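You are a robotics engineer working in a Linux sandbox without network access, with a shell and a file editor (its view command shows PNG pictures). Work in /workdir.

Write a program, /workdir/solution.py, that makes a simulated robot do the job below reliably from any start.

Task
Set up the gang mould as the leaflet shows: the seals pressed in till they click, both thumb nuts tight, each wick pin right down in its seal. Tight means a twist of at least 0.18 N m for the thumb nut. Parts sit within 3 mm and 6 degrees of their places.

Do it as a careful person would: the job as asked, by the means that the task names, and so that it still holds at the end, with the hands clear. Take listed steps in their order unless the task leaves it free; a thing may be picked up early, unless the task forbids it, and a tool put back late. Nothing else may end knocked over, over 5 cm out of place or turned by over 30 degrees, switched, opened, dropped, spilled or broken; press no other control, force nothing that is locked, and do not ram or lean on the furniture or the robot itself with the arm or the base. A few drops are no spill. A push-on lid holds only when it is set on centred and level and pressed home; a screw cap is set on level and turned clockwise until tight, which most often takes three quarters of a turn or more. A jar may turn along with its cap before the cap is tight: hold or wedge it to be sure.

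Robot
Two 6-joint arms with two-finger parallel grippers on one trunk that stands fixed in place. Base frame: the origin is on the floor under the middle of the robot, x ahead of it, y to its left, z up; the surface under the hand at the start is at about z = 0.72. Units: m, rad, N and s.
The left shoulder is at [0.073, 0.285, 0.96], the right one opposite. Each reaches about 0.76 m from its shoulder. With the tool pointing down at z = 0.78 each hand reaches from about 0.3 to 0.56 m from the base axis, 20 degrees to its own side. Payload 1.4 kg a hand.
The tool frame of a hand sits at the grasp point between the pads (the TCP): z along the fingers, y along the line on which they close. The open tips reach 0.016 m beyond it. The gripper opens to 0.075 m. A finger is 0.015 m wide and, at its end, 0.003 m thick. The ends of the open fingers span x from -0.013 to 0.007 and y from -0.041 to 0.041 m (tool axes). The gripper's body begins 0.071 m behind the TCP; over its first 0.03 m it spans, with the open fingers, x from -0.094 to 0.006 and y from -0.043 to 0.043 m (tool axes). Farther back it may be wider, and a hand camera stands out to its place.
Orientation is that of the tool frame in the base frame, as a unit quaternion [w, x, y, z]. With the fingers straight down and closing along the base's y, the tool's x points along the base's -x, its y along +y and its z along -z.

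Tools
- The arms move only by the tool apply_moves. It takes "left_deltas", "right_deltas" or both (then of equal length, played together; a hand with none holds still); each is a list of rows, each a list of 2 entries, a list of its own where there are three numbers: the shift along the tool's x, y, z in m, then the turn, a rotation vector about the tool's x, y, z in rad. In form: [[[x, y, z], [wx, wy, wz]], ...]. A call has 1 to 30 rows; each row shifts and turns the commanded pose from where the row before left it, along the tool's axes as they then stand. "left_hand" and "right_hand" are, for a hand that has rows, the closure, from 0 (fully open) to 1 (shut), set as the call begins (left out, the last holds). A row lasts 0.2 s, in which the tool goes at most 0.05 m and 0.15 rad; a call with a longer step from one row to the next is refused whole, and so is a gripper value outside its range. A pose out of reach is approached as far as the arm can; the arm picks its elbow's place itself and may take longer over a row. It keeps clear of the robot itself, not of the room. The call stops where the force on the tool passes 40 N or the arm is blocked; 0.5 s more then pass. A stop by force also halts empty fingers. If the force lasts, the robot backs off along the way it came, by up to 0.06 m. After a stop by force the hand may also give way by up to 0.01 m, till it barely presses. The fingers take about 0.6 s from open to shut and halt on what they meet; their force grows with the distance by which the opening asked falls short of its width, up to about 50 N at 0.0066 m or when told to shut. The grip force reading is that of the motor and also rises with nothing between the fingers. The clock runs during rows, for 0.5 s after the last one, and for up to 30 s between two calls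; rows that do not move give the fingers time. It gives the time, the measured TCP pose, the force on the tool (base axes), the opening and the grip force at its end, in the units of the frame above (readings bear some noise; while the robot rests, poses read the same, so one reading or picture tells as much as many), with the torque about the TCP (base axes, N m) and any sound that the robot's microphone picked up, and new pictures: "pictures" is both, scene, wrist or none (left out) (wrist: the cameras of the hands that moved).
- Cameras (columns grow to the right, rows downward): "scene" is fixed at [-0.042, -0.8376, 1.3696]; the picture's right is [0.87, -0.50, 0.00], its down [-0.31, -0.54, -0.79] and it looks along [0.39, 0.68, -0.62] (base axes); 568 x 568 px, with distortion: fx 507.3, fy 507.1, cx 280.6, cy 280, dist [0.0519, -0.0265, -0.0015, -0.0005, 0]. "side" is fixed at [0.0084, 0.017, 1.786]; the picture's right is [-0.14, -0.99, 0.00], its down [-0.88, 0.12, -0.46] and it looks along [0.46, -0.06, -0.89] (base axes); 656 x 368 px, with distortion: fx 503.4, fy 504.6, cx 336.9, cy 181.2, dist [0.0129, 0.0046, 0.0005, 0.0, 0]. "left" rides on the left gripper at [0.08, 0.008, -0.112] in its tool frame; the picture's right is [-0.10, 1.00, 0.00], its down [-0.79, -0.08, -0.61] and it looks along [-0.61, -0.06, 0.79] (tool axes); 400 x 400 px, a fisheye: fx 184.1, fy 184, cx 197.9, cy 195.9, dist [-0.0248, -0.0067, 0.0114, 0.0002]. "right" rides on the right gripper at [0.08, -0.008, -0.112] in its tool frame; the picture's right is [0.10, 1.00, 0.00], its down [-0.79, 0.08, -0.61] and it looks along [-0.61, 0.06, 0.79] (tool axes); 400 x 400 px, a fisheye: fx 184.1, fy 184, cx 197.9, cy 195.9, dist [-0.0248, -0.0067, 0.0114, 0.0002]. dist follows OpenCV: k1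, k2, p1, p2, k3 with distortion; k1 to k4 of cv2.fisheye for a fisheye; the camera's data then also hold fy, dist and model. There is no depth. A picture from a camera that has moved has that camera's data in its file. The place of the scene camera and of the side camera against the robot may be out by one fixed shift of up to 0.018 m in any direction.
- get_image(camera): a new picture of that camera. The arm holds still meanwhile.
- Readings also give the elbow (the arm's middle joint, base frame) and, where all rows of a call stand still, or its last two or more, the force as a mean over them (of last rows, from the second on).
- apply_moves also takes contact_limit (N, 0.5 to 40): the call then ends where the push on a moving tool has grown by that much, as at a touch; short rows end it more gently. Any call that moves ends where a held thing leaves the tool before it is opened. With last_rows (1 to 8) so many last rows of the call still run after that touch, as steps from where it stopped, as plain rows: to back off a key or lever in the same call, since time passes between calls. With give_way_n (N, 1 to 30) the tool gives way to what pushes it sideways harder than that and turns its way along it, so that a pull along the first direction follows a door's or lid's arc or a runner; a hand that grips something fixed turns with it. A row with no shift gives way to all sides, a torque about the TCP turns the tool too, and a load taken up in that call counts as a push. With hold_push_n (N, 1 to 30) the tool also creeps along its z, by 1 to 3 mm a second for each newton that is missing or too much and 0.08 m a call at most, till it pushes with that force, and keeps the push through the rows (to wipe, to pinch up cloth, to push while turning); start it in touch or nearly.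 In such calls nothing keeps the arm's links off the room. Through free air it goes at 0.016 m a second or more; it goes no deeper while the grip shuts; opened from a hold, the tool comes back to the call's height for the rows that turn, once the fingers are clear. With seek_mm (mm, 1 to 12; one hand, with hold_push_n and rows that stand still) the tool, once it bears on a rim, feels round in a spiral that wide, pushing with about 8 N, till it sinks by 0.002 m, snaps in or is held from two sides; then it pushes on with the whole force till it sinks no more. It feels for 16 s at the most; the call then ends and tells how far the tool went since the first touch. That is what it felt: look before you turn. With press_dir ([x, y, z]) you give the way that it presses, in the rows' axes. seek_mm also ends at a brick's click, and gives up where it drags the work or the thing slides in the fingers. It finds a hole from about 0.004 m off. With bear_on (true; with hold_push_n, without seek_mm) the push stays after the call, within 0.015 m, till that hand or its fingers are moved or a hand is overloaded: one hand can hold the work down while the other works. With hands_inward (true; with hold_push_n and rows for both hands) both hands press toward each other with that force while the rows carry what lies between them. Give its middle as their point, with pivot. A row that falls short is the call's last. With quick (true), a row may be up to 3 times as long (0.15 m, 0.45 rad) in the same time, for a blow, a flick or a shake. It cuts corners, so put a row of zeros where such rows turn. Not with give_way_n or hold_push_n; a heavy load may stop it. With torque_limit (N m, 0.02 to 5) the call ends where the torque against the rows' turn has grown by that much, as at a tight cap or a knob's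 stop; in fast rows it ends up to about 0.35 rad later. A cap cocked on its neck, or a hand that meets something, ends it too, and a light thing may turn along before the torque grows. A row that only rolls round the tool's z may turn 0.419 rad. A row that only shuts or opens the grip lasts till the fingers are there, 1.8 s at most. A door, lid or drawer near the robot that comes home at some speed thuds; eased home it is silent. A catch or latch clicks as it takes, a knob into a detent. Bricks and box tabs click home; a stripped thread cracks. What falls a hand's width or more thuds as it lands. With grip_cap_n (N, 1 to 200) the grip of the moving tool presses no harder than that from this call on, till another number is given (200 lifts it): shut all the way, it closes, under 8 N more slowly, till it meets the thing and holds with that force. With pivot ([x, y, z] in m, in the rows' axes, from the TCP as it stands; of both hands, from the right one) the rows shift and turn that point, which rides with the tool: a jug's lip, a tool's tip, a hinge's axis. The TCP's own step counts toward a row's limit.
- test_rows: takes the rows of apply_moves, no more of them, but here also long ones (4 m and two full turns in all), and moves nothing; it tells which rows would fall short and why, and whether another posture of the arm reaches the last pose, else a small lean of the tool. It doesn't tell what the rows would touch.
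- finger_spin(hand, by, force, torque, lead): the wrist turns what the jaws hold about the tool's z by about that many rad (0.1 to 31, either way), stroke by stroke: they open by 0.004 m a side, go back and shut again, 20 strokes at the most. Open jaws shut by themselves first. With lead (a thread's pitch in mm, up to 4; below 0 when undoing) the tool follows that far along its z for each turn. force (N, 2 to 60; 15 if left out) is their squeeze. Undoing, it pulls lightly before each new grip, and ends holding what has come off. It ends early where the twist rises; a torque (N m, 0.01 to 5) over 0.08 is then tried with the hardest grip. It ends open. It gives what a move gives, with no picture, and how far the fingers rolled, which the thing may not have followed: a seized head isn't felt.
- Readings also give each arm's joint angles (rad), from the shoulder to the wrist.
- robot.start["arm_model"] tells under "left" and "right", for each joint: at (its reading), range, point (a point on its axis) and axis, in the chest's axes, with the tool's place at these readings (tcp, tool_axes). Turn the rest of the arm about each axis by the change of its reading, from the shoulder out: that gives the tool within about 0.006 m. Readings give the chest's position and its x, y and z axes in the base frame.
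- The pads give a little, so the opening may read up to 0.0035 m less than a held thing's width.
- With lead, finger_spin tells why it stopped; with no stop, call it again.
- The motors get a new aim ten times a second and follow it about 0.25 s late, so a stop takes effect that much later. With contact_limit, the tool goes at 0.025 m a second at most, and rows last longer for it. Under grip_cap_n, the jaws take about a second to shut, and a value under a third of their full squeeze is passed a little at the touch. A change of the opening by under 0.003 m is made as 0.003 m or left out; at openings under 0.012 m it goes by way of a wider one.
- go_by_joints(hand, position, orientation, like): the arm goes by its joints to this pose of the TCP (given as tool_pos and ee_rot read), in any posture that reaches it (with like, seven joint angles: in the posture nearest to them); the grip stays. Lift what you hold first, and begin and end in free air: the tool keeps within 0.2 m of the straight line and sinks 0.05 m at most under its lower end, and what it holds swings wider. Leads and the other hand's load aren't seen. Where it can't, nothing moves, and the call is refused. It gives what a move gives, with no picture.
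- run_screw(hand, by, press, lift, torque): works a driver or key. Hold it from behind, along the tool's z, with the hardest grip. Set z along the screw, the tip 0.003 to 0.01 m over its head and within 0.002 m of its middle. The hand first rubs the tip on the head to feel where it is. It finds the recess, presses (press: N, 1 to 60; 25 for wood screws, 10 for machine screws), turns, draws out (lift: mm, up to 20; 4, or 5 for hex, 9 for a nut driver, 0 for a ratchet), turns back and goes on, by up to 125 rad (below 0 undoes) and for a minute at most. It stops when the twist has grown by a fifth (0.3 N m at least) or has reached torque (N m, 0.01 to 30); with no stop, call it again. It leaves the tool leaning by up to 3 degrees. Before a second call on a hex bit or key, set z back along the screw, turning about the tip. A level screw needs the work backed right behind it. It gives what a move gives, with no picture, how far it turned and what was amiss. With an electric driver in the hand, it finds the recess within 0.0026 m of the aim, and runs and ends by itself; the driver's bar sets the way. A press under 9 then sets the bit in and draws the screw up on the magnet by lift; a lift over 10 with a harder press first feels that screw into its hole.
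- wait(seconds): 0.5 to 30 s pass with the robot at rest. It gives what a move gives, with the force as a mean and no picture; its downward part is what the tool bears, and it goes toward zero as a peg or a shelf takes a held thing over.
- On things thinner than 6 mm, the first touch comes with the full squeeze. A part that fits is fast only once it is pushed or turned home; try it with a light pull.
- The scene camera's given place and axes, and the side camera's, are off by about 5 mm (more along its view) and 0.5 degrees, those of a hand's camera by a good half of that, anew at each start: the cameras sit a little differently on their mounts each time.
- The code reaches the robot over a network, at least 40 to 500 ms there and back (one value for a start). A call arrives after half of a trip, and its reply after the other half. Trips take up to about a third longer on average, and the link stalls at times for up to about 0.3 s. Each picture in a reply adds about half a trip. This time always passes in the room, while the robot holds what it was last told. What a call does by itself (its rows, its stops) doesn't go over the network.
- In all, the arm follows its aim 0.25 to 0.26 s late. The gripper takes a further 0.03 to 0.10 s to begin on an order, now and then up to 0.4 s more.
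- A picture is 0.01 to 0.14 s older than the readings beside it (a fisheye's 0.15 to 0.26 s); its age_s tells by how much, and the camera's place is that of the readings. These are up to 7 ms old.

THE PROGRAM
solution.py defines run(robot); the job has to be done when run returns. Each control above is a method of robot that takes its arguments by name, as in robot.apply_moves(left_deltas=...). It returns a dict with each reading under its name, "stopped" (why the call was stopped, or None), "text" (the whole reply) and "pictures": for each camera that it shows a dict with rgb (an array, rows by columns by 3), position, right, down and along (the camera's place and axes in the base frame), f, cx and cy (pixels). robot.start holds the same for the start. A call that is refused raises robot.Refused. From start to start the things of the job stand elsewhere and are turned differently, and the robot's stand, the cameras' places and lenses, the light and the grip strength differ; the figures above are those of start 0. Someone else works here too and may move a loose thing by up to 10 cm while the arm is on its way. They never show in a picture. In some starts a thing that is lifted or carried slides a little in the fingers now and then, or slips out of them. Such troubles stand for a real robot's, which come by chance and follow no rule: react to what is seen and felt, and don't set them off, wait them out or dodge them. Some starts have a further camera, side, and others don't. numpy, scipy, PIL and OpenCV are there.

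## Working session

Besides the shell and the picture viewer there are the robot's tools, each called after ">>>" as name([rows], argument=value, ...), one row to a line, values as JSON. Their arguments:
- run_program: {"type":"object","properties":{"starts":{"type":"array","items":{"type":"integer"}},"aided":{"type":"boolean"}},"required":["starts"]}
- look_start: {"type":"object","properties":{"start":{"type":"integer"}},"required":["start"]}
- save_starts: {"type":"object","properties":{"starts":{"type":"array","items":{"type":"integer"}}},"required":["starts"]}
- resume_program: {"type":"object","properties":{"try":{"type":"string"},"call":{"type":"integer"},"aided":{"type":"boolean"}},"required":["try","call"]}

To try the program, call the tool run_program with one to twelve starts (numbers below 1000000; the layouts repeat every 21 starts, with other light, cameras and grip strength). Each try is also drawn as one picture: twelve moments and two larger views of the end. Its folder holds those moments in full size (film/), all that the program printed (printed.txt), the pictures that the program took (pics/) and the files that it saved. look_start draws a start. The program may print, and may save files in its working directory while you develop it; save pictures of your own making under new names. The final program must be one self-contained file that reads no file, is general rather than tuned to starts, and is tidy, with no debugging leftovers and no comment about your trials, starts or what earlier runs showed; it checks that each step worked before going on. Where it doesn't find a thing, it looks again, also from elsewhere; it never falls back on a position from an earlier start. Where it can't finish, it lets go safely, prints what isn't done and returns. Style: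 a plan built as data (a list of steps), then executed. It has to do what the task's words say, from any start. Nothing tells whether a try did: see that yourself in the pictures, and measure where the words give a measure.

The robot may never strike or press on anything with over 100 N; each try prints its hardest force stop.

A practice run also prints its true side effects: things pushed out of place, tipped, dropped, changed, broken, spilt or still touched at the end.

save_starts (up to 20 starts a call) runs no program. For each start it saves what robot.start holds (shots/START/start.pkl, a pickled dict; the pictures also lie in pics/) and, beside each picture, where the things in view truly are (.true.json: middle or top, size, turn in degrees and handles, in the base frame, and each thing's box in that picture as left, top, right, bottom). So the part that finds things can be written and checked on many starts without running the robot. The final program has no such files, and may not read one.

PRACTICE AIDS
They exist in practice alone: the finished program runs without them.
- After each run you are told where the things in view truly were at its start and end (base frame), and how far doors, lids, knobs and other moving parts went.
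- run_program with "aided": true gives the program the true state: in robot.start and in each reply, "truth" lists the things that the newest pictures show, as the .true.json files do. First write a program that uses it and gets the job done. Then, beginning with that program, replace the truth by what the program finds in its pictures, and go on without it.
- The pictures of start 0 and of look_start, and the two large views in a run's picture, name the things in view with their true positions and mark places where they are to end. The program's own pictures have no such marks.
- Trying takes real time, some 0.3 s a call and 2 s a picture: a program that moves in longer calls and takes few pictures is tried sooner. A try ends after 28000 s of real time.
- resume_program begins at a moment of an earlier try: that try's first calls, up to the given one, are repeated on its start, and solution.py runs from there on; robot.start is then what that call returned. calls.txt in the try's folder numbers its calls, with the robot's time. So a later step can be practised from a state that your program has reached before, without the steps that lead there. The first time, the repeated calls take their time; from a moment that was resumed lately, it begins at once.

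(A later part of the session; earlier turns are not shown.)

```bash
cd /workdir && cat s/e_finding.py s/f_paths.py
```

```text
# ---------------------------------------------------------------- finding things

CELL = 2 * MM
GRID = np.stack(np.meshgrid(np.arange(0.15, 0.85, CELL), np.arange(-0.68, 0.62, CELL), indexing="ij"), -1)


def top_view(view, z):
    """The picture laid onto a level plane, and which of its cells the picture shows."""
    pixels = view.project(np.concatenate([GRID, np.full(GRID.shape[:2] + (1,), z)], -1))
    return view.sample(pixels), view.shows(pixels)


def find_plate(views, z):
    """A first pose of the plate at about that height: the blue strip that most views agree on."""
    votes, seen = np.zeros(GRID.shape[:2], np.float32), np.ones(GRID.shape[:2], np.float32)
    for view in views:
        colours, shown = top_view(view, z + 0.008)
        votes += shown & (colours @ BLUISH > 15)
        seen += shown
    best = (0, None)
    for yaw in np.arange(-40, 41, 2) * DEG:
        offsets = np.stack(np.meshgrid(*[np.arange(-90, 91) * CELL] * 2, indexing="ij"), -1)
        local = offsets @ turn(2, yaw)[:2, :2]
        strip = np.exp(-(local[..., 0] / 0.03) ** 2) * (abs(local[..., 1]) < 0.165)
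        score = cv2.filter2D(votes / seen, -1, strip / strip.sum(), borderType=cv2.BORDER_CONSTANT)
        if score.max() > best[0]:
            best = score.max(), standing(*GRID.reshape(-1, 2)[score.argmax()], z, yaw)
    if best[0] < 0.1:
        raise Trouble("the plate is not in view")
    return best[1]


def find_base(views, plate):
    """The grey strip that lies beside the plate."""
    trials = plate @ standing(*np.array(list(product(np.arange(-0.1, 0.28, 0.005), np.arange(-0.1, 0.11, 0.02),
                                                     [TABLE - PLATE_REST], np.arange(-12, 13, 4) * DEG))).T)
    trials = trials[abs(carry(inv(plate), place_of(trials))[:, 0]) > 0.06]
    pose = trials[contrast(views, BASE, trials, 5 * MM, 40).argmax()]
    trials = pose @ standing(*np.array(list(product(np.arange(-4, 5, 2) * MM, np.arange(-60, 61, 3) * MM, [0],
                                                    np.arange(-3, 4) * DEG))).T)
    pose = trials[contrast(views, BASE, trials).argmax()]
    match = fit(views, [(BASE, pose)], spread(0.005, 1e-5, 1e-5, 0.02), (3, 2, 1.5, 1, 1))
    if match.support < 0.3:
        raise Trouble("the base is not in view")
    return match.pose


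def aim_roughly(view, shape, pose):
    """Turns a view's camera so that the shape lands on its image."""
    for reach, step, width in ((8, 1.0, 5 * MM), (1, 0.5, 3 * MM)):
        angles = np.arange(-reach, reach + 0.1, step) * DEG
        turns = rigid([[0, 0, 0, a, b, 0] for a, b in product(angles, angles)])
        best = contrast([view], shape, view.pose @ turns @ inv(view.pose) @ pose, width).argmax()
        view.pose = view.pose @ inv(turns[best])


def sight(view, landmarks, slack, scales, blockers=()):
    """Corrects a view's camera pose by the landmarks in it; `slack` is how far it may be out (m, rad)."""
    covariance = spread(slack[0], slack[0], slack[1], slack[1])
    match = fit([view], landmarks, covariance, scales, view.pose, blockers)
    if match.support < 0.65:
        wider = fit([view], landmarks, 4 * covariance, (6, 4, *scales), view.pose, blockers)
        match = wider if wider.support > max(match.support + 0.15, 0.6) else match
    if match.support < 0.4 or match.count * match.support < 40:
        return None
    view.pose = view.pose @ inv(match.pose) @ view.pose
    return match


def calibrate(arm, views, landmarks, rough):
    """Calibrates an arm by views of landmarks, and gives the views their true poses."""
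    arm.sightings = []
    for view in views:
        view.pose = arm.camera(view.q)
        if rough:
            aim_roughly(view, *landmarks[0])
        match = sight(view, landmarks, (0.01, 0.04), (6, 5, 4, 3, 2, 1.5, 1) if rough else (3, 2, 1.5, 1, 1))
        if match:
            arm.sightings.append((view.q, view.pose, match.covariance))
    if len(arm.sightings) < 3:
        raise Trouble(f"the {arm.side} camera does not show the mould well enough")
    arm.calibrate()
    for view in views:
        view.pose = arm.camera(view.q)
        sight(view, landmarks, (0.001, 0.002), (2, 1.5, 1), ())


def find_leaflet(views, base):
    """The white card that leans behind the base."""
    pose = base
    for xs, ys, yaws, reach in ((np.arange(50, 240, 8), np.arange(-150, 151, 15), np.arange(-15, 16, 3), 8 * MM),
                                (np.arange(-8, 9, 2), np.arange(-15, 16, 3), np.arange(-2, 3), 3 * MM)):
        trials = pose @ standing(*np.array(list(product(xs * MM, ys * MM, [0], yaws * DEG))).T)
        pose = trials[contrast(views, LEAFLET, trials @ LEAFLET_LEAN, reach, 40).argmax()]
    return pose @ LEAFLET_LEAN


def redness(r, g, b):
    return (r - g - 0.45) / 0.3


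def greenness(r, g, b):
    return (g - np.maximum(r, b) - 0.02) / 0.1


def blueness(r, g, b):
    return (b - r - 0.1) / 0.3


def brassiness(r, g, b):
    return (g - b - 0.3) / 0.6


def greyness(r, g, b):
    return (0.45 - abs(r - b) - abs(r - g)) / 0.2


def darkness(r, g, b):
    return 5.0 - np.maximum(np.maximum(r, g), b)


def share_of(colour, pixels):
    """How far RGB values have one of the colours above, from 0 to 1."""
    return np.clip(colour(*np.moveaxis(np.log(np.maximum(pixels, 0) + 8), -1, 0)), 0, 1)


def ring_mean(image, radii):
    cells = int(radii[1] / CELL) + 1
    distance = norm(np.stack(np.meshgrid(*[np.arange(-cells, cells + 1) * CELL] * 2), -1))
    ring = ((distance >= radii[0]) & (distance < radii[1])).astype(np.float32)
    return cv2.filter2D(image.astype(np.float32), -1, ring / ring.sum(), borderType=cv2.BORDER_CONSTANT)


def spot_map(views, colour, z, inner, outer):
    """For each cell, how clearly the views show a round spot of a colour at that height."""
    total, weight = 0, 0.15
    for view in views:
        picture, shown = top_view(view, z)
        marked = share_of(colour, picture) * shown
        seen_in, seen_out = ring_mean(shown, inner), ring_mean(shown, outer)
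        trust = (seen_in > 0.8) * (seen_out > 0.6) / (1 + (norm(GRID - view.eye[:2]) / (view.eye[2] - z)) ** 2)
        spot = ring_mean(marked, inner) / (seen_in + 1e-6) - 1.3 * ring_mean(marked, outer) / (seen_out + 1e-6)
        total, weight = total + trust * spot, weight + trust
    return total / weight


def spot_share(view, pose, colour, z, inner, _):
    """How much of the spot on a part at that pose has its colour in a view."""
    points = np.vstack([rim(radius, z, PLAIN)[:, :3] for radius in np.linspace(inner[0] + MM, inner[1], 4)])
    pixels = view.project(carry(pose, points))
    shown = view.shows(pixels)
    return share_of(colour, view.sample(pixels[None])[0])[shown].sum() / (shown.sum() + 1)


def best_spots(scores, count, floor):
    scores, spots = scores.copy(), []
    while len(spots) < count and scores.max() > floor:
        spots.append(GRID.reshape(-1, 2)[scores.argmax()])
        scores[norm(GRID - spots[-1]) < 0.033] = 0
    return spots


def fit_tumbled(keys, shape, pose, blockers):
    """Fits a part that may lie any way up to keyed views."""
    frame = shift(carry(pose, shape.middle * Z))
    match = fit(keys, [(shape, pose)], spread(0.005, 0.0003, 0.02, 0.1), (5, 4, 3, 2, 1.5), frame, blockers)
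    match.pose = match.pose @ inv(frame) @ pose
    return match


def ways_of_lying(views, kind, foot, blockers):
    """The poses in which a fallen part may rest on the floor near `foot`, each with how well it agrees with the views."""
    shape, keys, ways = kind.shape, [view.keyed(kind.key) for view in views], []
    along = np.arange(-9, 82 if kind.name == "tube" else 10, 3) * MM
    offsets = shift(list(product(along, np.arange(-9, 10, 3) * MM, [0])))
    for tilt in np.array(kind.rests) * DEG:
        yaws = np.linspace(0, 2 * np.pi, 2 * int((shape.length + 0.015) * np.sin(tilt) / 0.003) or 1, endpoint=False)
        trials = standing(*foot, yaws)[:, None] @ offsets @ shape.lying(tilt)
        scores = np.array([contrast(keys, shape, poses, min(shape.solids[:, 4].min(), 3 * MM), 60) for poses in trials])
        best = scores.max(1).argmax()
        for k in {best, (best + len(yaws) // 2) % len(yaws)}:
            pose, agreement = fit_tumbled(keys, shape, trials[k, scores[k].argmax()], blockers).pose, []
            for view, key in zip(views, keys):
                match = fit([key], [(shape, pose)], spread(0.0007, 0.0007, 0.001, 0.001), (3, 2, 1.5, 1), None, blockers)
                mark = collar_shows(view, match.pose) if kind.name == "tube" else hole_shows(view, match.pose, shape.holes)
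                agreement.append(0.5 * match.support + contrast([key], shape, pose[None], 1.5 * MM)[0] + 0.3 * mark)
            ways.append((np.mean(agreement), pose))
    return sorted(ways, key=lambda way: -way[0])


def find_rack(scores):
    """The place where four pin heads stand in a row."""
    best = (0, None)
    for yaw in np.arange(-30, 31) * DEG:
        holes = carry(turn(2, yaw), RACK_HOLES[:, None] * Y)[:, :2] / CELL
        row = np.min([cv2.warpAffine(scores, np.array([[1, 0, -j], [0, 1, -i]]), scores.shape[::-1]) for i, j in holes], 0)
        if row.max() > best[0]:
            best = row.max(), standing(*GRID.reshape(-1, 2)[row.argmax()], TABLE, yaw)
    if best[0] < 0.2:
        raise Trouble("the pins are not in view")
    return best[1]


# ---------------------------------------------------------------- keeping clear of things


def load_balls(shape, in_hand):
    """Balls that fill a held thing, in the tool's frame."""
    balls = []
    for _, y, hx, hy, radius, z0, z1 in shape.solids:
        size = min(max(radius, hx), max((z1 - z0) / 2, 0.004))
        ring = [(np.cos(a), np.sin(a)) for a in np.arange(8) * np.pi / 4] if radius > size else [(0, 0)]
        spots = [(u * (radius - size), y + v * (radius - size)) for u, v in ring] if radius else \
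            product((size - hx, hx - size), np.linspace(size - hy, hy - size, 20))
        heights = np.linspace(z0 + size, z1 - size, int((z1 - z0) / max(size, 0.01) + 0.7) or 1)
        balls += [[*carry(in_hand, [*spot, z]), size] for spot in spots for z in heights]
    return np.array(balls)


def clearance(tools, balls, things):
    """The least gap between balls that ride on each tool pose and the table or the (shape, pose) pairs."""
    centres = carry(np.nan_to_num(tools), balls[:, :3])
    gaps = np.minimum((centres[..., 2] - TABLE - balls[:, 3]).min(-1) + 0.004, 0.05)
    for shape, pose in things:
        local = carry(inv(pose), centres)
        reach = abs(shape.solids[:, :2]) + shape.solids[:, 2:4] + shape.solids[:, 4:5]
        near = (abs(local[..., :2]) < reach.max(0) + balls[:, 3:] + 0.05).all(-1)
        gap = np.full(near.shape, 0.05)
        gap[near] = shape.distance(local[near])
        gaps = np.minimum(gaps, np.where(near, gap - balls[:, 3], 0.05).min(-1))
    return gaps


def line(start, end, count=12):
    """Tool poses on the straight way between two poses."""
    part = np.linspace(0, 1, count + 1)[1:, None]
    poses = start @ rigid(part * six_of(inv(start) @ end) * [0, 0, 0, 1, 1, 1])
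    poses[:, :3, 3] = place_of(start) + part * (place_of(end) - place_of(start))
    return poses


def find_way(arm, goal, balls, things):
    """Joint angles of a short way from the arm's aim to the goal that keeps clear of the things.

    Ways grow out from both ends, first upward and then at random, till two of them can be joined.
    """
    def gaps(path):
        return clearance(arm.tool(path), balls, things)

    def length(path):
        return norm(np.diff(place_of(forward(arm.side, path)), axis=0)).sum() + 0.15 * abs(np.diff(path, axis=0)).max(1).sum()

    def leg(a, b):
        return np.linspace(a, b, int(length(np.array([a, b])) / 0.008) + 2)

    def clear(path, care):
        near_ends = [0.7 * max(gap, 0.0) - 0.002 * (gap < 0.002) + 0.25 * care * norm(place_of(forward(arm.side, path) - pose))
                     for gap, pose in zip(end_gaps, end_poses)]
        return (arm.room(path).min() >= least_room
                and (gaps(path) >= np.minimum(np.minimum(*near_ends), 0.015 * care) + min(end_gaps.min(), 0)).all())

    def upward(q):
        pose = forward(arm.side, q)
        inward = (SHOULDER[arm.side] - place_of(pose)) * [1, 1, 0]
        for up, back in list(product((0, 0.025, 0.05, 0.08, 0.12, 0.17), (0, 0.1, 0.25, 0.4)))[1:]:
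            stop = inverse(arm.side, shift(up * Z + back * inward) @ pose)
            yield stop if arm.room(stop) > 0.02 else inverse(arm.side, shift(back * inward) @ pose) - [0, 2 * up, 0, 0, 0, 0]

    def random_stop(q):
        six = dice.normal(size=6) * [1, 1, 1, 4, 4, 4] * dice.uniform(0.01, 0.05)
        return inverse(arm.side, shift(0.01 * Z) @ forward(arm.side, q) @ rigid(six))

    ends = np.array([arm.aim, goal])
    end_poses, end_gaps, least_room = forward(arm.side, ends), gaps(ends), min(0.01, arm.room(ends).min()) - 1e-6
    if clear(leg(*ends), 1):
        return leg(*ends)
    dice, trees = np.random.default_rng(0), [[end[None]] for end in ends]
    for stage, care in enumerate(np.r_[np.linspace(1, 0.35, 5), [0.35] * 5]):
        for tree in trees:
            ways = [tree[int(len(tree) * dice.random() ** 2)] for _ in range(40)]
            stops = [(way, random_stop(way[-1])) for way in ways] if stage else product(tree[:1], upward(tree[0][-1]))
            tree += [np.vstack([way, leg(way[-1], stop)]) for way, stop in stops
                     if arm.room(stop) > 0.01 and clear(leg(way[-1], stop), care)]
            tips = np.array([way[-1] for way in tree])
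            tree[:] = [tree[i] for i in np.argsort(-gaps(tips) - 0.2 * arm.tool(tips)[:, 2, 3])]
        pairs = product(*[tree[:10] if stage else tree for tree in trees])
        for first, last in sorted(pairs, key=lambda pair: length(np.vstack([pair[0], pair[1][::-1]]))):
            middle = leg(first[-1], last[-1])
            if clear(middle[::4], care) and clear(middle, care):
                note('way', stage) if stage else None  #D
                return np.vstack([first, middle, last[::-1]])
    raise Trouble(f"there is no free way for the {arm.side} hand")
```

```bash
cd /workdir && cat s/g_bench.py
```

```text
# ---------------------------------------------------------------- the bench and what stands on it


BACK_OFF = 0.04
HAND = Shape([block(0.1, 0.05, -0.25, 0.02)])
PITCHES = np.arange(-25, 66, 5) * DEG
ALL_PITCHES = np.arange(-180, 180, 5) * DEG
YAWS = np.arange(-180, 180, 10) * DEG


def grips(height, yaws=(0,), places=(0,), pitches=PITCHES):
    """Poses in the tool's frame of a part that is gripped at that height, for each lean of the hand."""
    return inv([shift([0, y, height]) @ leaning(yaw, pitch) @ shift(-TIP)
                for yaw, y, pitch in product(yaws, places, pitches)])


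@dataclass(eq=False)
class Kind:
    """A kind of part: how it is found, gripped and seated."""
    name: str
    count: int
    shape: Shape
    spot: tuple  # colour, height, and the radii of the spot and of its surround
    holds: np.ndarray
    width: float  # across the fingers
    squeeze: float
    seat: float  # height of its foot in the mould
    entry: float  # length of the straight way down into its seat
    exit: float = 0.012  # length of the straight way up from where it waits
    foot: float = 0.0  # height of its foot while it waits
    weight: float = 0.1
    yaws: tuple = tuple(YAWS)  # turns about its axis that leave it the same
    squashes: tuple = (1.0,)  # shares of its width that may be left in the grip
    rests: tuple = (0,)  # tilts of its axis at which it comes to rest, in degrees; first that on its side
    leeway: float = 0.0  # a tilt from which it safely falls upright, in degrees
    key: callable = None  # the colour by which its silhouette is seen


@dataclass(eq=False)
class Part:
    kind: Kind
    pose: np.ndarray
    home: np.ndarray = None  # where it was taken from
    seat: np.ndarray = None  # where it has been brought
    clicked: bool = False
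    seated: bool = False
    doubtful: bool = False  # it may lie another way up than its pose tells

    @property
    def body(self):
        return self.kind.shape, self.pose

    @property
    def middle(self):
        return carry(self.pose, self.kind.shape.solids[0, 5:].mean() * Z)


SEALS = Kind("seal", 4, SEAL, (redness, 0.013, (0, 0.014), (0.024, 0.034)), grips(0.015),
             width=0.031, squeeze=16, seat=0.012, entry=0.004, squashes=(1.0, 0.95, 0.9, 0.85))
TUBES = Kind("tube", 4, TUBE, (darkness, 0.104, (0, 0.013), (0.018, 0.026)), grips(0.085),
             width=0.038, squeeze=200, seat=0.02, entry=0.0105, weight=1.3)
PLATES = Kind("plate", 1, PLATE, (blueness, 0.008, (0, 0.025), ()), grips(0, (-90 * DEG, 90 * DEG), np.arange(-2, 3) * 0.027),
              width=0.056, squeeze=200, seat=0.096, entry=0.0375, foot=PLATE_REST - TABLE, weight=2.7, yaws=(0.0,))
NUTS = Kind("nut", 2, NUT, (brassiness, 0.015, (0.004, 0.013), (0.021, 0.03)), grips(0.012),
            width=0.029, squeeze=25, seat=0.104, entry=0.0295, weight=0.7)
CAPS = Kind("cap", 4, CAP, (greenness, 0.013, (0.01, 0.022), (0.03, 0.04)), grips(0.0075),
            width=0.046, squeeze=20, seat=0.1165, entry=0.0075, squashes=(1.0, 0.97, 0.94))
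PINS = Kind("pin", 4, PIN, (darkness, 0.141, (0, 0.006), (0.012, 0.02)), grips(0.1315),
            width=0.012, squeeze=200, seat=0.015, entry=0.1205, exit=0.05, foot=0.004)
KINDS = (PLATES, PINS, TUBES, SEALS, CAPS, NUTS)


def fallen(kind, shape, pitches=ALL_PITCHES, **changes):
    """The kind that a part has while it does not stand upright."""
    return replace(kind, shape=shape, holds=grips(shape.middle, pitches=pitches), foot=0.0, exit=0.012, **changes)


FALLEN = {
    SEALS: fallen(SEALS, Tumbled(SEAL, 0.005, [(0.008, 1, 0.002)]),
                  key=redness, rests=(113, 0, 90, 180), leeway=35, width=0.036),
    TUBES: fallen(TUBES, Tumbled(TUBE, 0.09), np.arange(-65, 121, 5) * DEG,
                  key=greyness, rests=(87, 0, 180), leeway=8, spot=(greyness, 0.022, (0, 0.015), (0.032, 0.042))),
    NUTS: fallen(NUTS, Tumbled(NUT, 0.013, [(0.0204, 1, 0.0036), (0, -1, 0.0036)]),
                 key=brassiness, rests=(90, 0, 49, 180), leeway=18),
    CAPS: fallen(CAPS, Tumbled(CAP, 0.0075, [(0.017, 1, 0.0035), (0.009, -1, 0.002)]),
                 key=greenness, rests=(90, 0, 180), leeway=35),
    PINS: fallen(PINS, Tumbled(PIN, 0.135),
                 key=greyness, rests=(88, 75, 100), spot=(darkness, 0.008, (0, 0.006), (0.014, 0.022))),
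}
# A plate that is off its rest is taken by the web between its middle holes, and goes back there first.
STRAY_PLATES = replace(PLATES, holds=grips(0.0045), width=0.0165, foot=0.0, exit=0.03, yaws=(0.0, np.pi))
TWO_FACED = (SEALS, NUTS, CAPS)  # from afar these look the same upside down
UPRIGHT = {lying: kind for kind, lying in FALLEN.items()}

PARK = (0.27, 0.36, 0.98, 0, 0)  # x, y, z, yaw and pitch (degrees) of the left hand; the right is its mirror image
LOOKOUTS = np.array([(0.36, 0.32, 0.95, 0, -5), (0.48, 0.36, 0.96, 10, 20), (0.46, 0.26, 0.95, -45, 15),
                     (0.42, 0.10, 0.94, -80, 10), (0.38, -0.04, 0.94, -45, 18), (0.33, 0.04, 0.94, -25, -3),
                     (0.47, 0.07, 0.94, -10, 22), (0.40, 0.14, 0.95, 25, 10)])
DETOURS = np.array([(0, 0, 0, 0, 0), (-0.01, 0.02, 0.01, 10, 3), (-0.02, 0, 0.02, -10, 6)])


def posture(arm, x, y, z, yaw, pitch):
    s = np.sign(SHOULDER[arm.side][1])
    return inverse(arm.side, shift([x, s * y, z]) @ leaning(s * yaw * DEG, pitch * DEG))


class Bench:
    """Both arms, and where everything is as far as the pictures tell."""

    def __init__(self, robot):
        self.robot = robot
        self.arms = [Arm(robot, side) for side in SHOULDER]
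        self.base = self.leaflet = self.rack = self.rest = None
        self.parts = []
        self.mirages = []  # places where a part seemed to be, but was not
        self.dropped = set()  # names of the kinds of which a part has fallen
        self.searches = 0

    def lookouts(self):
        """The places to look from, a little different for each search."""
        self.searches += 1
        return LOOKOUTS + DETOURS[(self.searches - 1) % len(DETOURS)]

    def survey(self):
        """Calibrates both arms and finds everything on the table."""
        views, lookouts = {}, self.lookouts()
        for arm in self.arms:
            arm.errors = ERROR_MEAN
            arm.anchor(posture(arm, *PARK))
        for arm in self.arms:
            views[arm] = []
            for lookout in lookouts:
                arm.glide([posture(arm, *lookout)])
                views[arm].append(arm.snap())
            arm.glide([posture(arm, *PARK)])
            arm.calibrate_mount(views[arm])
        everything = sum(views.values(), [])
        self.rest = find_plate(everything, PLATE_REST)
        for rough, arm in product((True, False), self.arms):
            calibrate(arm, views[arm], [(PLATE, self.rest)], rough)
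        self.base = find_base(everything, self.rest)
        for arm in self.arms:
            calibrate(arm, views[arm], [(PLATE, self.rest), (BASE, self.base)], False)
        self.leaflet = find_leaflet(everything, self.base)
        self.rack = find_rack(self.spots(everything, PINS))
        self.parts = [Part(PLATES, self.rest)]
        for y in RACK_HOLES:
            self.parts.append(Part(PINS, self.match(everything, PINS, self.rack @ shift([0, y, PINS.foot])).pose))
        self.find_loose(everything)
        if any(map(self.missing, KINDS)):
            self.look_again()

    def match(self, views, kind, pose, rise=1e-5, scales=(3, 2, 1.5, 1), blockers=()):
        """Fits a part that stands upright near a pose; `rise` is how far its height may be out."""
        shape = RACKED_PIN if kind is PINS else kind.shape
        slack = spread(0.004, rise, 0.03 if kind is STRAY_PLATES else 1e-5, 0.015 if shape is PLATE else 1e-5)
        return fit(views, [(shape, pose)], slack, scales, blockers=blockers)

    def missing(self, kind):
        return kind.count - sum(part.kind.name == kind.name for part in self.parts)

    def find_standing(self, views, kind):
        """The parts of this kind that seem to stand upright, the likeliest first."""
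        blockers = [part.body for part in self.parts]
        if kind is PLATES:
            kind, guesses = STRAY_PLATES, [find_plate(views, TABLE + rise) for rise in (0.005, 0.12)]
            matches = [self.match(views, kind, guess, 0.01, (8, 6, 5, 4, 3, 2, 1.5, 1), blockers) for guess in guesses]
        else:
            spots = best_spots(self.spots(views, kind), self.missing(kind) + 2, 0.15)
            matches = [self.match(views, kind, standing(*xy, TABLE + kind.foot), blockers=blockers) for xy in spots]
        for match in matches: note('  found', kind.name, mm(place_of(match.pose)), match.count, f2(match.support), f2([tilt_of(match.pose) / DEG, yaw_of(match.pose) / DEG]))  #D
        return [Part(kind, match.pose) for match in sorted(matches, key=lambda match: -match.support) if match.support > 0.48]

    def lying_spots(self, views, kind):
        """For each cell, how clearly the views show a fallen part on the table, the base or the plate there."""
        floors = self.floor(GRID) - TABLE
        rises = [rise for rise in (0, 0.018, 0.104) if rise < floors.max() + 0.005 and not (rise and kind.name == "tube")]
        scores = sum(self.spots(views, kind, rise) * (abs(floors - rise) < 0.005) for rise in rises)
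        for place in self.mirages:
            scores[norm(GRID - place) < 0.025] *= 0.6
        return scores

    def find_fallen(self, views, kind):
        """The parts of this kind that seem to lie about, the likeliest first."""
        lying, found = FALLEN[kind], []
        scores = self.lying_spots(views, lying)
        for part in self.parts:
            scores[norm(GRID - part.middle[:2]) < 0.015 * (part.kind is kind)] = 0
        for xy in best_spots(scores, self.missing(kind) + 2, 0.2):
            foot = np.r_[xy, self.floor(xy)]
            near = sorted(views, key=lambda view: norm(view.eye - foot) + (not view.shows(view.project(foot))))[:4]
            agreement, pose = ways_of_lying(near, lying, foot, self.obstacles())[0]
            found.append((scores[norm(GRID - xy) < MM].max() + 0.5 * agreement, Part(lying, pose, doubtful=True)))
            note('  lying', kind.name, mm(foot), f2([found[-1][0], agreement, tilt_of(pose) / DEG]))  #D
        return [part for _, part in sorted(found, key=lambda pair: -pair[0])]

    def floor(self, xy):
        """The height of the table, the base or the plate at these places."""
        heights = np.full(xy.shape[:-1], TABLE)
        for shape, pose in [(BASE, self.base)] + [part.body for part in self.parts if part.kind is PLATES]:
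            _, _, hx, hy, _, _, top = shape.solids[0]
            over = (abs((xy - pose[:2, 3]) @ pose[:2, :2]) < [hx, hy]).all(-1)
            heights = np.where(over, pose[2, 3] + top, heights)
        return heights

    def find_loose(self, views):
        """Finds the parts that are missing, and anew those that are free. One that may have fallen is doubtful."""
        held = [arm.part for arm in self.arms]
        for kind in KINDS:
            before = [part for part in self.loose(kind) if not part.kind.foot and part not in held]
            self.parts = [part for part in self.parts if part not in before]
            for search in (self.find_standing, self.find_fallen)[:1 + (kind in FALLEN)]:
                for part in search(views, kind) if self.missing(kind) else ():
                    taken = self.fixtures()[:2] + [other.body for other in self.parts if other not in held]
                    if self.missing(kind) and clearance(shift(part.middle), np.zeros((1, 4)), taken) > 0.003:
                        known = any(old.kind is kind and not old.doubtful and norm(place_of(old.pose - part.pose)) < 0.02
                                    for old in before)
                        part.doubtful |= kind in TWO_FACED and kind.name in self.dropped and not known
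                        self.parts.append(part)

    def look_again(self):
        """Finds the loose parts once more, with every hand that is free."""
        views, lookouts = [], self.lookouts()
        for arm in self.arms:
            if not arm.part:
                self.park(self.other(arm))
                for lookout in lookouts:
                    with suppress(Trouble):
                        self.travel(arm, arm.tool(posture(arm, *lookout)))
                        arm.open_to(FULL_OPENING)
                        views.append(self.look(arm))
        self.find_loose(views)

    def spots(self, views, kind, rise=0.0):
        colour, height, inner, outer = kind.spot
        scores = spot_map(views, colour, TABLE + rise + height, inner, outer).astype(np.float32)
        local = carry(inv(self.base), np.concatenate([GRID, 0 * GRID[..., :1]], -1))
        return scores * ((abs(local[..., 0] - 0.035) < 0.29) & (abs(local[..., 1] - 0.02) < 0.6))

    @property
    def edge(self):
        """How far ahead the table begins."""
        return self.base[0, 3] - 0.255

    def other(self, arm):
        return next(a for a in self.arms if a is not arm)

    def fixtures(self):
        return [(BASE, self.base), (LEAFLET, self.leaflet), (RACK, self.rack), (REST, self.rest)]

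    def obstacles(self, but=None):
        return self.fixtures() + [part.body for part in self.parts if part is not but]

    def loose(self, kind):
        return [part for part in self.parts if part.kind.name == kind.name and part.seat is None]

    def seat(self, kind, y):
        return self.base @ shift([0, y, kind.seat])

    def brought_to(self, seat):
        return next((part for part in self.parts if part.seat is not None and np.allclose(part.seat, seat)), None)

    def landmarks(self):
        return [(BASE, self.base)] + [part.body for part in self.parts
                                      if part.pose is self.rest or part.seated and part.kind in (PLATES, TUBES, CAPS)]

    def look(self, arm):
        """A picture whose camera pose is pinned to the mould, if enough of the mould shows."""
        view = arm.snap()
        view.mask_hand(arm.mount)
        view.pose = arm.camera()
        if arm.part:
            arm.part.pose = arm.tool() @ arm.hold
        before = view.pose  #D
        match = sight(view, self.landmarks(), (0.002, 0.006), (3, 2, 1.5, 1, 1), [part.body for part in self.parts])
        note('   look', len(LOG) - 1, match and (match.count, f2(match.support), mm(carry(view.pose @ inv(before), place_of(arm.tool())) - place_of(arm.tool()))))  #D
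        if match:
            arm.sightings.append((view.q, view.pose, match.covariance))
            arm.calibrate()
            arm.nearby = np.eye(4)
            arm.nearby = view.pose @ inv(arm.camera())
        keep_view((len(LOG) - 1, {**view.__dict__, 'rgb': cv2.imencode('.png', view.rgb)[1], 'clear': cv2.imencode('.png', view.clear)[1]}, arm.mount, [(p.kind.name, p.pose) for p in self.parts], self.base))  #D
        return view

    def travel(self, arm, tool):
        """Takes the hand, and what it holds, by a free way to a pose."""
        step = six_of(inv(arm.tool()) @ tool)
        if norm(step[:3]) > 0.1 or norm(step[3:]) > 0.3:
            arm.nearby = np.eye(4)
        if arm.room(arm.joints_for(tool)) < -0.07:
            raise Trouble(f"the {arm.side} hand cannot reach")
        balls = hand_balls(max(arm.opening, FULL_OPENING * (1 - arm.closure)))
        if arm.part:
            balls = np.vstack([balls, load_balls(arm.part.kind.shape, arm.hold)])
        things = self.obstacles(arm.part) + [(HAND, self.other(arm).tool())]
        arm.glide(find_way(arm, arm.joints_for(tool), balls, things))

    def park(self, arm):
        arm.nearby = np.eye(4)
        if abs(arm.aim - posture(arm, *PARK)).max() > 0.1:
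            self.travel(arm, arm.tool(posture(arm, *PARK)))

    def rate(self, arm, holds, poses, rise, opening, things):
        """The cost of having a part at each of the poses, for each way of holding it; infinite if impossible."""
        tools = poses[None] @ inv(holds)[:, None]
        lowest = carry(tools, TIP)[..., 2] - abs(tools[..., 2, 1]) * opening / 2
        able = (tools[..., 2, 2] < -0.35) & (abs(tools[..., 2, 1]) < 0.55) & (lowest > TABLE + 0.0035)
        costs, tools = np.full(able.shape, np.inf), tools[able]
        stops = np.stack([tools, shift(rise / 2 * Z) @ tools, shift(rise * Z) @ tools, tools @ shift(-BACK_OFF * Z)], 1)
        q = arm.joints_for(stops)
        room = arm.room(q).min(-1)
        sight_lines = carry(tools, np.linspace(place_of(arm.mount) - BACK_OFF * Z, TIP, 16))
        able[able] = reached = (room > 0.02) & (TRUNK.distance(sight_lines).min(-1) > 0.024)
        if reached.any():
            tools, stops, q, room = tools[reached], stops[reached], q[reached], room[reached]
            fingers, bulk = (clearance(stops, balls, things).min(-1) for balls in np.split(hand_balls(opening), [-17]))
            pitch, backward = np.arccos(np.minimum(-tools[:, 2, 2], 1)), np.maximum(tools[:, 2, 0], 0)
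            costs[able] = np.where((fingers > 0) & (bulk > 0), 0, np.inf) + (
                np.exp(-fingers / 0.003) + 2 * np.exp(-bulk / 0.006) + 2 * np.exp(-room / 0.08)
                + 1.5 * pitch ** 2 + 5 * backward + 0.08 * q[:, 0, 5] ** 2)
            for setback in arm.setbacks:
                apart = norm(six_of(inv(setback) @ tools) / [0.08, 0.08, 0.08, 0.3, 0.3, 0.3])
                costs[able] += np.exp(-apart ** 2)
        off_centre = norm(carry(inv(holds), TIP)[:, :2])
        return costs + (off_centre[:, None] / 0.041) ** 4
```

```bash
cd /workdir && sed -n 1,200p s/h_handling.py
```

```text
# ---------------------------------------------------------------- taking and placing

HOVER = 0.006
SLIDES = [(down * MM, sideways * MM, tilt) for tilt, sideways, down in product((0, -0.1, 0.1), (0, -4, 4), (0, 4, 8, -4))]
NUDGES = [MM * max(k - 1, 0) ** 0.5 * 0.7 * np.array([np.cos(2.4 * k), np.sin(2.4 * k), 0]) for k in range(16)]


@dataclass
class Move:
    """One way to carry a part: by which arm, in which hold, turned how at the start, and to which pose."""
    cost: float
    arm: Arm
    part: Part
    hold: np.ndarray
    yaw: float
    goal: np.ndarray
    final: bool


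class Handler(Bench):
    """Takes parts up and brings them to their places."""

    def taking(self, arm, kind, pose, things):
        """The cost of taking a standing part up, or of setting it down, for each hold and turn."""
        return self.rate(arm, kind.holds, pose @ turn(2, kind.yaws), kind.exit, kind.width + 0.016, things)

    def best_move(self, parts, goals):
        """The best way to bring one of the parts to one of the goals: (pose, costs by arm, further cost, final)."""
        kind, moves = parts[0].kind, []
        for arm, part in product(self.arms, parts):
            first = self.taking(arm, kind, part.pose, self.obstacles(part))
            for pose, costs, further, final in goals:
                total = first.min(1) + costs[arm].min(1)
                k = total.argmin()
                moves.append(Move(total[k] + further, arm, part, kind.holds[k], kind.yaws[first[k].argmin()],
                                  pose @ turn(2, kind.yaws[costs[arm][k].argmin()]), final))
        return min(moves, key=lambda move: move.cost)

    def stopovers(self, kind, seating):
        """Goals on the table from which a hand can bring a part on to its seat."""
        goals = []
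        for spot in self.free_spots():
            costs = {arm: self.taking(arm, kind, spot, self.obstacles() + [(MOULD, self.base)]) for arm in self.arms}
            onward = min((costs[arm].min(1) + seating[arm].min(1)).min() for arm in self.arms)
            goals.append((spot, costs, onward + 0.5, False))
        return goals

    def layings(self, part, tilts, holds=None):
        """Goals at which a fallen part touches the table at one of those tilts (degrees), the first being the best.

        It costs more to lay it so that it could roll toward the table's edge.
        """
        kind, things, goals = part.kind, self.obstacles(part), []
        kind = kind if holds is None else replace(kind, holds=holds)
        for spot, tilt in product(self.free_spots(part)[:3], tilts):
            for yaw in YAWS[::3] if tilt % 180 else [0]:
                pose = spot @ turn(2, yaw) @ kind.shape.lying(tilt * DEG)
                if clearance(shift(0.015 * Z) @ pose, load_balls(kind.shape, np.eye(4)), things) > 0.012:
                    costs = {arm: self.taking(arm, kind, pose, things) for arm in self.arms}
                    rolling = (60 < tilt < 120) * abs(pose[1, 2]) * np.exp((self.edge - spot[0, 3]) / 0.08)
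                    goals.append((pose, costs, 3 * abs(tilt - tilts[0]) * DEG + 5 * rolling, False))
        return goals

    def best_turn(self, part, seat):
        """The best move that stands a fallen part up, or lays it so that the next ones can. A pin goes on to its seat."""
        kind, side = part.kind, part.kind.rests[0]
        if kind.leeway:
            goals = self.layings(part, (0, kind.leeway / 2, kind.leeway))
        else:
            awkward = np.where((ALL_PITCHES < 0) | (ALL_PITCHES > PITCHES[-1]), np.inf, 0)[:, None]
            goals = [(seat, {arm: costs + awkward for arm, costs in self.seating(kind, seat, part).items()}, 0, True)]
        for tilts in [(side, side + 7), (180,)] if kind.leeway else [(side,)]:
            onward = {arm: np.min([costs[arm].min(1) + further for _, costs, further, _ in goals], 0) for arm in self.arms}
            goals += [(pose, costs, further + 1 + min((costs[arm].min(1) + onward[arm]).min() for arm in self.arms), False)
                      for pose, costs, further, _ in self.layings(part, tilts)]
        return self.best_move([part], goals)

    def best_return(self, plate):
        """The best move that takes a stray plate to its rest, if need be with one edge ahead."""
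        goals = []
        for tilt in np.arange(-2, 3) * 16 * DEG:
            pose = self.rest @ shift(0.028 * abs(np.sin(tilt)) * Z) @ turn(1, tilt)
            costs = {arm: self.taking(arm, plate.kind, pose, self.obstacles(plate)) for arm in self.arms}
            goals.append((pose, costs, 3 * abs(tilt), False))
        return self.best_move([plate], goals)

    def seating(self, kind, seat, part=None):
        """For each arm, the cost of seating a part for each hold and turn."""
        return {arm: self.rate(arm, kind.holds, seat @ turn(2, kind.yaws), kind.entry + 4 * HOVER, kind.width + 0.008,
                               self.obstacles(part)) for arm in self.arms}

    def choose(self, kind, seat):
        """The best move that brings a part of this kind to the seat, or nearer to that. A fallen part comes first."""
        for part in self.loose(kind):
            if part.doubtful:
                self.inspect(part)
        astray = self.brought_to(seat)
        parts = [astray] if astray else self.loose(kind)
        if not parts:
            raise Trouble(f"no {kind.name} is in sight")
        upright = [part for part in parts if part.kind is kind]
        for part in parts:
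            if part not in upright:
                move = self.best_return(part) if kind is PLATES else self.best_turn(part, seat)
                if move.cost < np.inf:
                    return move
        if upright:
            seating = self.seating(kind, seat, astray)
            goals = [(seat, seating, 0, True)]
            move = self.best_move(upright, goals)
            if move.cost > 2.2 and not kind.foot and not astray:
                move = self.best_move(upright, goals + self.stopovers(kind, seating))
            if move.cost < np.inf:
                return move
        raise OutOfReach(f"no hand can bring a {kind.name} to its place")

    def bring_out(self):
        """Moves the parts that the growing mould would hide from the hands to free places."""
        def cost(part, things):
            return min(self.taking(arm, part.kind, part.pose, things).min() for arm in self.arms)

        lasting = self.fixtures() + [pin.body for pin in self.loose(PINS)]
        for part in self.loose(TUBES) + self.loose(NUTS) + self.loose(CAPS):
            later = cost(part, lasting + [(MOULD, self.base)])
            if later > 1.2 and later > cost(part, lasting) + 0.4:
                move = self.best_move([part], self.stopovers(part.kind, self.seating(part.kind, self.seat(part.kind, 0))))
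                note('out', part.kind.name, f2([later, move.cost]), mm(place_of(part.pose)), mm(place_of(move.goal)))  #D
                if move.cost < np.inf:
                    self.pick(move.arm, part, move.hold, move.yaw)
                    self.set_down(move.arm, move.goal)

    def free_spots(self, but=None):
        """A few places on the table, within both hands' reach, with nothing near them."""
        cells = np.array(list(product(np.arange(0.28, 0.47, 0.015), np.arange(-0.3, 0.3, 0.015), [TABLE])))
        gaps = np.min([shape.distance(carry(inv(pose), cells + 0.01 * Z)) for shape, pose in self.obstacles(but)], 0)
        scores = np.minimum(gaps, 0.07) - 0.1 * abs(cells[:, 1]) - 0.1 * abs(cells[:, 0] - 0.36)
        scores[(gaps < 0.04) | (cells[:, 0] < self.edge + 0.035)] = -1
        spots = []
        while len(spots) < 5 and scores.max() > -1:
            spots.append(cells[scores.argmax()])
            scores[norm(cells - spots[-1]) < 0.06] = -1
        return [shift(spot) for spot in spots]

    def others(self, part):
        return [(RACK, self.rack)] * (part.kind is not PINS) + [other.body for other in self.parts if other is not part]

    def locate(self, part, view, least=0.42):
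        """Measures a part in a close view, in which at least that share of its edges has to show."""
        lying = part.kind in UPRIGHT
        if lying:
            match = fit_tumbled([view.keyed(part.kind.key)], *part.body, self.others(part))
        else:
            rise = 0.0012 if part.kind is PINS or part.seated else 0.003
            match = self.match([view], part.kind, part.pose, rise, (6, 4, 3, 2, 1.5, 1), self.others(part))
        note('   locate', part.kind.name, match.count, f2(match.support), mm(place_of(match.pose) - place_of(part.pose)))  #D
        if match.support < least * (0.6 if lying else 1):
            self.lose(part)
            raise Trouble(f"the {part.kind.name} is not where it was")
        part.pose = match.pose

    def close_views(self, part, count):
        """Slanting views of a part from close by and from different sides; none if no hand gets near it."""
        holds = shift(0.035 * Z) @ grips(0.01, pitches=np.arange(0, 51, 10) * DEG)
        poses = standing(*part.middle, YAWS)
        costs = {arm: self.rate(arm, holds, poses, 0.02, FULL_OPENING, self.obstacles()) for arm in self.arms}
        arm = min(self.arms, key=lambda arm: costs[arm].min())
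        for _ in range(count if costs[arm].min() < np.inf else 0):
            self.park(self.other(arm))
            k, j = np.unravel_index(costs[arm].argmin(), costs[arm].shape)
            costs[arm] += 3 * np.exp(-((YAWS - YAWS[j]) / 0.7) ** 2)
            arm.open_to(FULL_OPENING)
            self.travel(arm, poses[j] @ inv(holds[k]))
            yield self.look(arm)

    def inspect(self, part):
        """Finds out which way up a part lies. Of two ways that look alike, that nearer to the expected one counts."""
        lying = FALLEN.get(part.kind, part.kind)
        expected, views = part.middle[:2], list(self.close_views(part, 3))
        part.doubtful = False
        if not views:
            part.kind, part.pose = UPRIGHT[lying], standing(*expected, self.floor(expected))
            return
        scores = self.lying_spots(views, lying) * np.exp(-(norm(GRID - expected) / 0.07) ** 2)
        for other in self.parts:
            scores[norm(GRID - other.middle[:2]) < 0.022 * (other is not part and other.kind.name == lying.name)] = 0
        xy = (best_spots(scores, 1, 0.15) + [expected])[0]
        ways = ways_of_lying(views, lying, np.r_[xy, self.floor(xy)], self.others(part))
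        likely = 0.04 * part.pose[:3, 2] + 0.1 * Z * (lying.name not in self.dropped)
        agreement, pose = max(ways, key=lambda way: way[0] + way[1][:3, 2] @ likely)
        note('inspect', len(LOG) - 1, lying.name, mm(expected), mm(xy), [f2([a, tilt_of(p) / DEG]) for a, p in ways[:4]], f2(agreement))  #D
        part.kind, part.pose = lying, pose
        if agreement < 0.5:
            self.mirages.append(expected)
            self.lose(part)
            raise Trouble(f"the {lying.name} is not where it seemed to be")
        if tilt_of(pose) < 0.3:
            part.kind, part.pose = UPRIGHT[lying], standing(*place_of(pose))

    def lose(self, part):
        """Forgets where a part is. One that was lost at its seat will be looked for there first."""
```

```bash
cd /workdir && sed -n 201,400p s/h_handling.py
```

```text
        if part.seat is None or norm(place_of(part.pose - part.seat)[:2]) > 0.04:
            self.parts.remove(part)
        else:
            part.pose, part.seated = part.seat, False

    def measure_hold(self, arm, with_point=False):
        """Measures how the part lies between the fingers; returns the view.

        A pin's lean shows only with its point over bare table; None is returned till it is known well.
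        """
        view, part = self.look(arm), arm.part
        frame, up = arm.tool() @ shift(TIP), arm.hold[:3, 2]
        slack = np.diag(np.square([0.0015, 0.0005, 0.0015, 0.008, 0.025, 0.008]))
        if part.kind is PINS:
            slack = np.diag(np.square([0.0004, 0.0005, 0.0004, 0.008, 1e-4, 0.008]))
            slack[:3, :3] += np.outer(up, up) * 0.002 ** 2
        slides = rigid([[*(sideways * np.cross(Y, up) - down * up), 0, tilt, 0]
                        for down, sideways, tilt in (SLIDES[:4] if part.kind is PINS else SLIDES)])
        bodies = [(part.kind.shape, arm.tool() @ np.diag([1, share, 1, 1]) @ arm.hold) for share in part.kind.squashes]
        match = best_fit(view, bodies, slack, frame, self.others(part), slides)
        note('   hold', match.count, f2(match.support), mm(six_of(inv(frame) @ match.pose)), mm(arm.opening), 'tip', mm(carry(inv(arm.hold), TIP)))  #D
        if match.support < 0.3 and part.kind is not PINS:
            raise Trouble(f"the {part.kind.name} is not seen in the hand")
        match.covariance[4, 4] += 0.05 ** 2
        correction = pull_to_rod_end(view, match, match.pose @ shift(-TIP) @ arm.hold) if with_point else 0
        if correction < np.inf:
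            arm.hold = shift(TIP) @ inv(frame) @ match.pose @ shift(-TIP) @ arm.hold
            part.pose = arm.tool() @ arm.hold
        return view if correction < 0.008 else None

    def take_hold(self, arm, kind, tool):
        """Shuts the fingers on a part; tells whether they have it by the right width.

        A seal is first held lightly, so that the finger tips can slide down onto its flange.
        """
        for rise in (0, 0.003):
            arm.settle(shift(rise * Z) @ tool)
            arm.grip(4 if kind is SEALS else kind.squeeze)
            note('   gripped', mm(arm.opening), arm.reading[arm.side + '_grasp_force'])  #D
            if arm.opening < kind.width + 0.0015:
                break
            arm.open_to(kind.width + 0.016)
            arm.send([STILL] * 2)
        if not -0.006 < arm.opening - kind.width < 0.0015:
            return False
        if kind is SEALS:
            arm.press(arm.q, TIP, 10)
            arm.grip(kind.squeeze)
            arm.glide([arm.q])
        return True

    def lift(self, arm):
        """Takes the held part straight up from where it waited, or out of its seat."""
        part, rise = arm.part, arm.part.kind.exit
        if part.seat is not None:
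            rise = part.seat[2, 3] + part.kind.entry + 2 * HOVER - (arm.tool() @ arm.hold)[2, 3]
        arm.slide(shift(max(rise, 0) * Z) @ arm.tool())

    def pick(self, arm, part, hold, yaw):
        """Takes a part up."""
        kind = part.kind

        def grasp():
            return part.pose @ turn(2, yaw) @ inv(hold)

        self.park(self.other(arm))
        arm.open_to(kind.width + (0.02 if part.seat is None else 0.012))
        self.travel(arm, grasp() @ shift(-BACK_OFF * Z))
        for least in (0.42, 0.3):
            self.locate(part, self.look(arm), least)
            arm.slide(grasp())
        if not self.take_hold(arm, kind, grasp()):
            self.lose(part)
            raise Trouble(f"the fingers missed the {kind.name}")
        arm.part, arm.hold = part, hold @ shift(six_of(inv(arm.tool() @ hold) @ part.pose @ turn(2, yaw))[:3])
        arm.hold[1, 3], arm.weight = hold[1, 3], kind.weight
        part.clicked = False
        if part.seat is None:
            taken_from = part.home if kind is PINS and part.home is not None else part.pose
            part.home = shift(place_of(taken_from - part.pose)) @ part.pose @ turn(2, yaw)
        self.lift(arm)
        if kind not in UPRIGHT:
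            self.measure_hold(arm)

    def hover(self, arm, mouth):
        """Brings the held part over the mouth of its seat, and takes a picture there."""
        self.travel(arm, shift(4 * HOVER * Z) @ mouth @ inv(arm.hold))
        arm.trails = []
        arm.come_down(shift(2 * HOVER * Z) @ mouth @ inv(arm.hold))
        return self.measure_hold(arm)

    def offset(self, arm, pose):
        """Where the held part's foot is, seen from a place."""
        return place_of(arm.tool() @ arm.hold - pose)

    def peck(self, arm, mouth, depth):
        """Comes down over a mouth till the held part is true to it, then goes that far below it."""
        for _ in range(4):
            arm.come_down(shift(HOVER * Z) @ mouth @ inv(arm.hold))
            miss = self.offset(arm, shift(HOVER * Z) @ mouth)
            note('   over', mm(miss), mm(six_of(inv(mouth) @ arm.tool() @ arm.hold)[3:]))  #D
            if norm(miss * [1, 1, 0.3]) < 0.0013:
                break
        if miss[2] > 0.006:
            raise Trouble(f"something is in the way of the {arm.part.kind.name}")
        arm.go_on_down(shift(-depth * Z) @ mouth @ inv(arm.hold))

    def is_down(self, arm, pose, height, aside=0.009):
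        """Whether the held part's foot is below that height over a place, and not beside it."""
        offset = self.offset(arm, pose)
        note('   at', mm(offset), mm((arm.tool() @ arm.hold)[:2, 2]), arm.reading[arm.side + '_wrist_force'], mm(arm.opening), 'need', mm(height))  #D
        return offset[2] < height and norm(offset[:2]) < aside

    def entries(self, arm, mouth, bite):
        """Tries the held part on the mouth of its seat, ever farther from the middle; yields when it sinks that deep."""
        self.hover(arm, mouth)
        for number, nudge in enumerate(NUDGES, 1):
            self.peck(arm, shift(nudge) @ mouth, 0.004)
            sunk = shift(nudge + (self.offset(arm, mouth)[2] - 0.002) * Z) @ mouth
            arm.wiggle(arm.joints_for(sunk @ inv(arm.hold)), place_of(arm.hold), 2.2, 1.2)
            entered = self.is_down(arm, mouth, -bite)
            if entered:
                yield
                arm.glide([arm.q])
            if entered or number % 3 == 0:
                arm.come_down(shift(2 * HOVER * Z) @ mouth @ inv(arm.hold))
                self.measure_hold(arm)
        raise Trouble(f"the {arm.part.kind.name} does not go into its place")

    def enter(self, arm, mouth, bite):
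        next(self.entries(arm, mouth, bite))

    def let_go(self, arm):
        """Opens the fingers as wide as the things nearby allow, and backs the hand off."""
        part, arm.weight = arm.part, 0.0
        arm.glide([arm.q])
        part.pose = arm.tool() @ arm.hold
        way = arm.tool() @ shift(np.linspace(0, -BACK_OFF, 5)[:, None] * Z)
        margins = np.arange(0.02, 0.004, -0.003)
        gaps = [clearance(way, hand_balls(part.kind.width + margin)[:-17], self.obstacles(part)).min() for margin in margins]
        margin = margins[(np.minimum(gaps, margins / 2) + 0.1 * margins).argmax()]
        note('   let go', mm(margin), mm(gaps))  #D
        if part.kind in UPRIGHT:  # it comes to rest between the fingers before it can roll away
            arm.open_to(part.kind.width + 0.004)
            arm.send([STILL] * 10)
        arm.open_to(part.kind.width + margin)
        arm.part = None
        arm.send([STILL] * 2)
        arm.slide(way[-1])

    def set_down(self, arm, goal):
        """Puts the held part down on the table or on its rest."""
        part = arm.part
        self.travel(arm, shift(0.012 * Z) @ goal @ inv(arm.hold))
        if part.kind not in UPRIGHT:
            with suppress(Trouble):
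                self.measure_hold(arm)
        arm.slide(goal @ inv(arm.hold), 0.04)
        arm.press(arm.joints_for(goal @ inv(arm.hold)), place_of(arm.hold), 1.5 + arm.weight)
        self.let_go(arm)
        x, y, _ = place_of(part.pose)
        if part.kind.shape is PLATE:
            if norm(place_of(goal - self.rest)[:2]) < 0.015:
                part.kind, part.pose = PLATES, standing(x, y, PLATE_REST, yaw_of(self.rest))
        elif part.kind not in UPRIGHT or part.kind is FALLEN[TUBES] and tilt_of(goal) < 0.3:
            part.kind, part.pose = UPRIGHT.get(part.kind, part.kind), standing(x, y, goal[2, 3])
        part.doubtful = part.kind in UPRIGHT

    def set_aside(self, arm):
        """Puts the held part down in a free place, in any way that it can lie there."""
        part, options = arm.part, [(np.inf, None)]
        kind = part.kind = FALLEN.get(part.kind, part.kind)
        tilts = [tilt for tilt in (0, kind.rests[0], 180) if tilt in kind.rests]
        for pose, costs, further, _ in self.layings(part, tilts, arm.hold[None]) if kind in UPRIGHT else ():
            options.append((costs[arm].min() + further, pose @ turn(2, kind.yaws[costs[arm].argmin()])))
        _, goal = min(options, key=lambda option: option[0])
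        if goal is None:
            raise Trouble(f"there is no place to put the {kind.name} down")
        self.set_down(arm, goal)

    def fetch(self, kind, seat):
        """Gets a part of this kind into a hand that can seat it; returns that arm and the pose to give the part."""
        for arm in self.arms:
            if arm.part:
                poses = seat @ turn(2, kind.yaws)
                costs = self.rate(arm, arm.hold[None], poses, kind.entry + HOVER, kind.width + 0.005, self.obstacles(arm.part))
                return arm, poses[costs.argmin()]
        for _ in range(6):
            move = self.choose(kind, seat)
            note('move', kind.name, move.arm.side, f2([move.cost, np.arccos(-move.hold[2, 2]) / DEG, move.yaw / DEG, yaw_of(move.goal) / DEG]), mm(place_of(move.part.pose)), move.final or (mm(place_of(move.goal)), f2([tilt_of(move.part.pose) / DEG, tilt_of(move.goal) / DEG])))  #D
            self.pick(move.arm, move.part, move.hold, move.yaw)
            if move.final:
                move.part.kind = kind
                return move.arm, move.goal
            self.set_down(move.arm, move.goal)
        raise Trouble(f"no hand can bring a {kind.name} to its place")
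```

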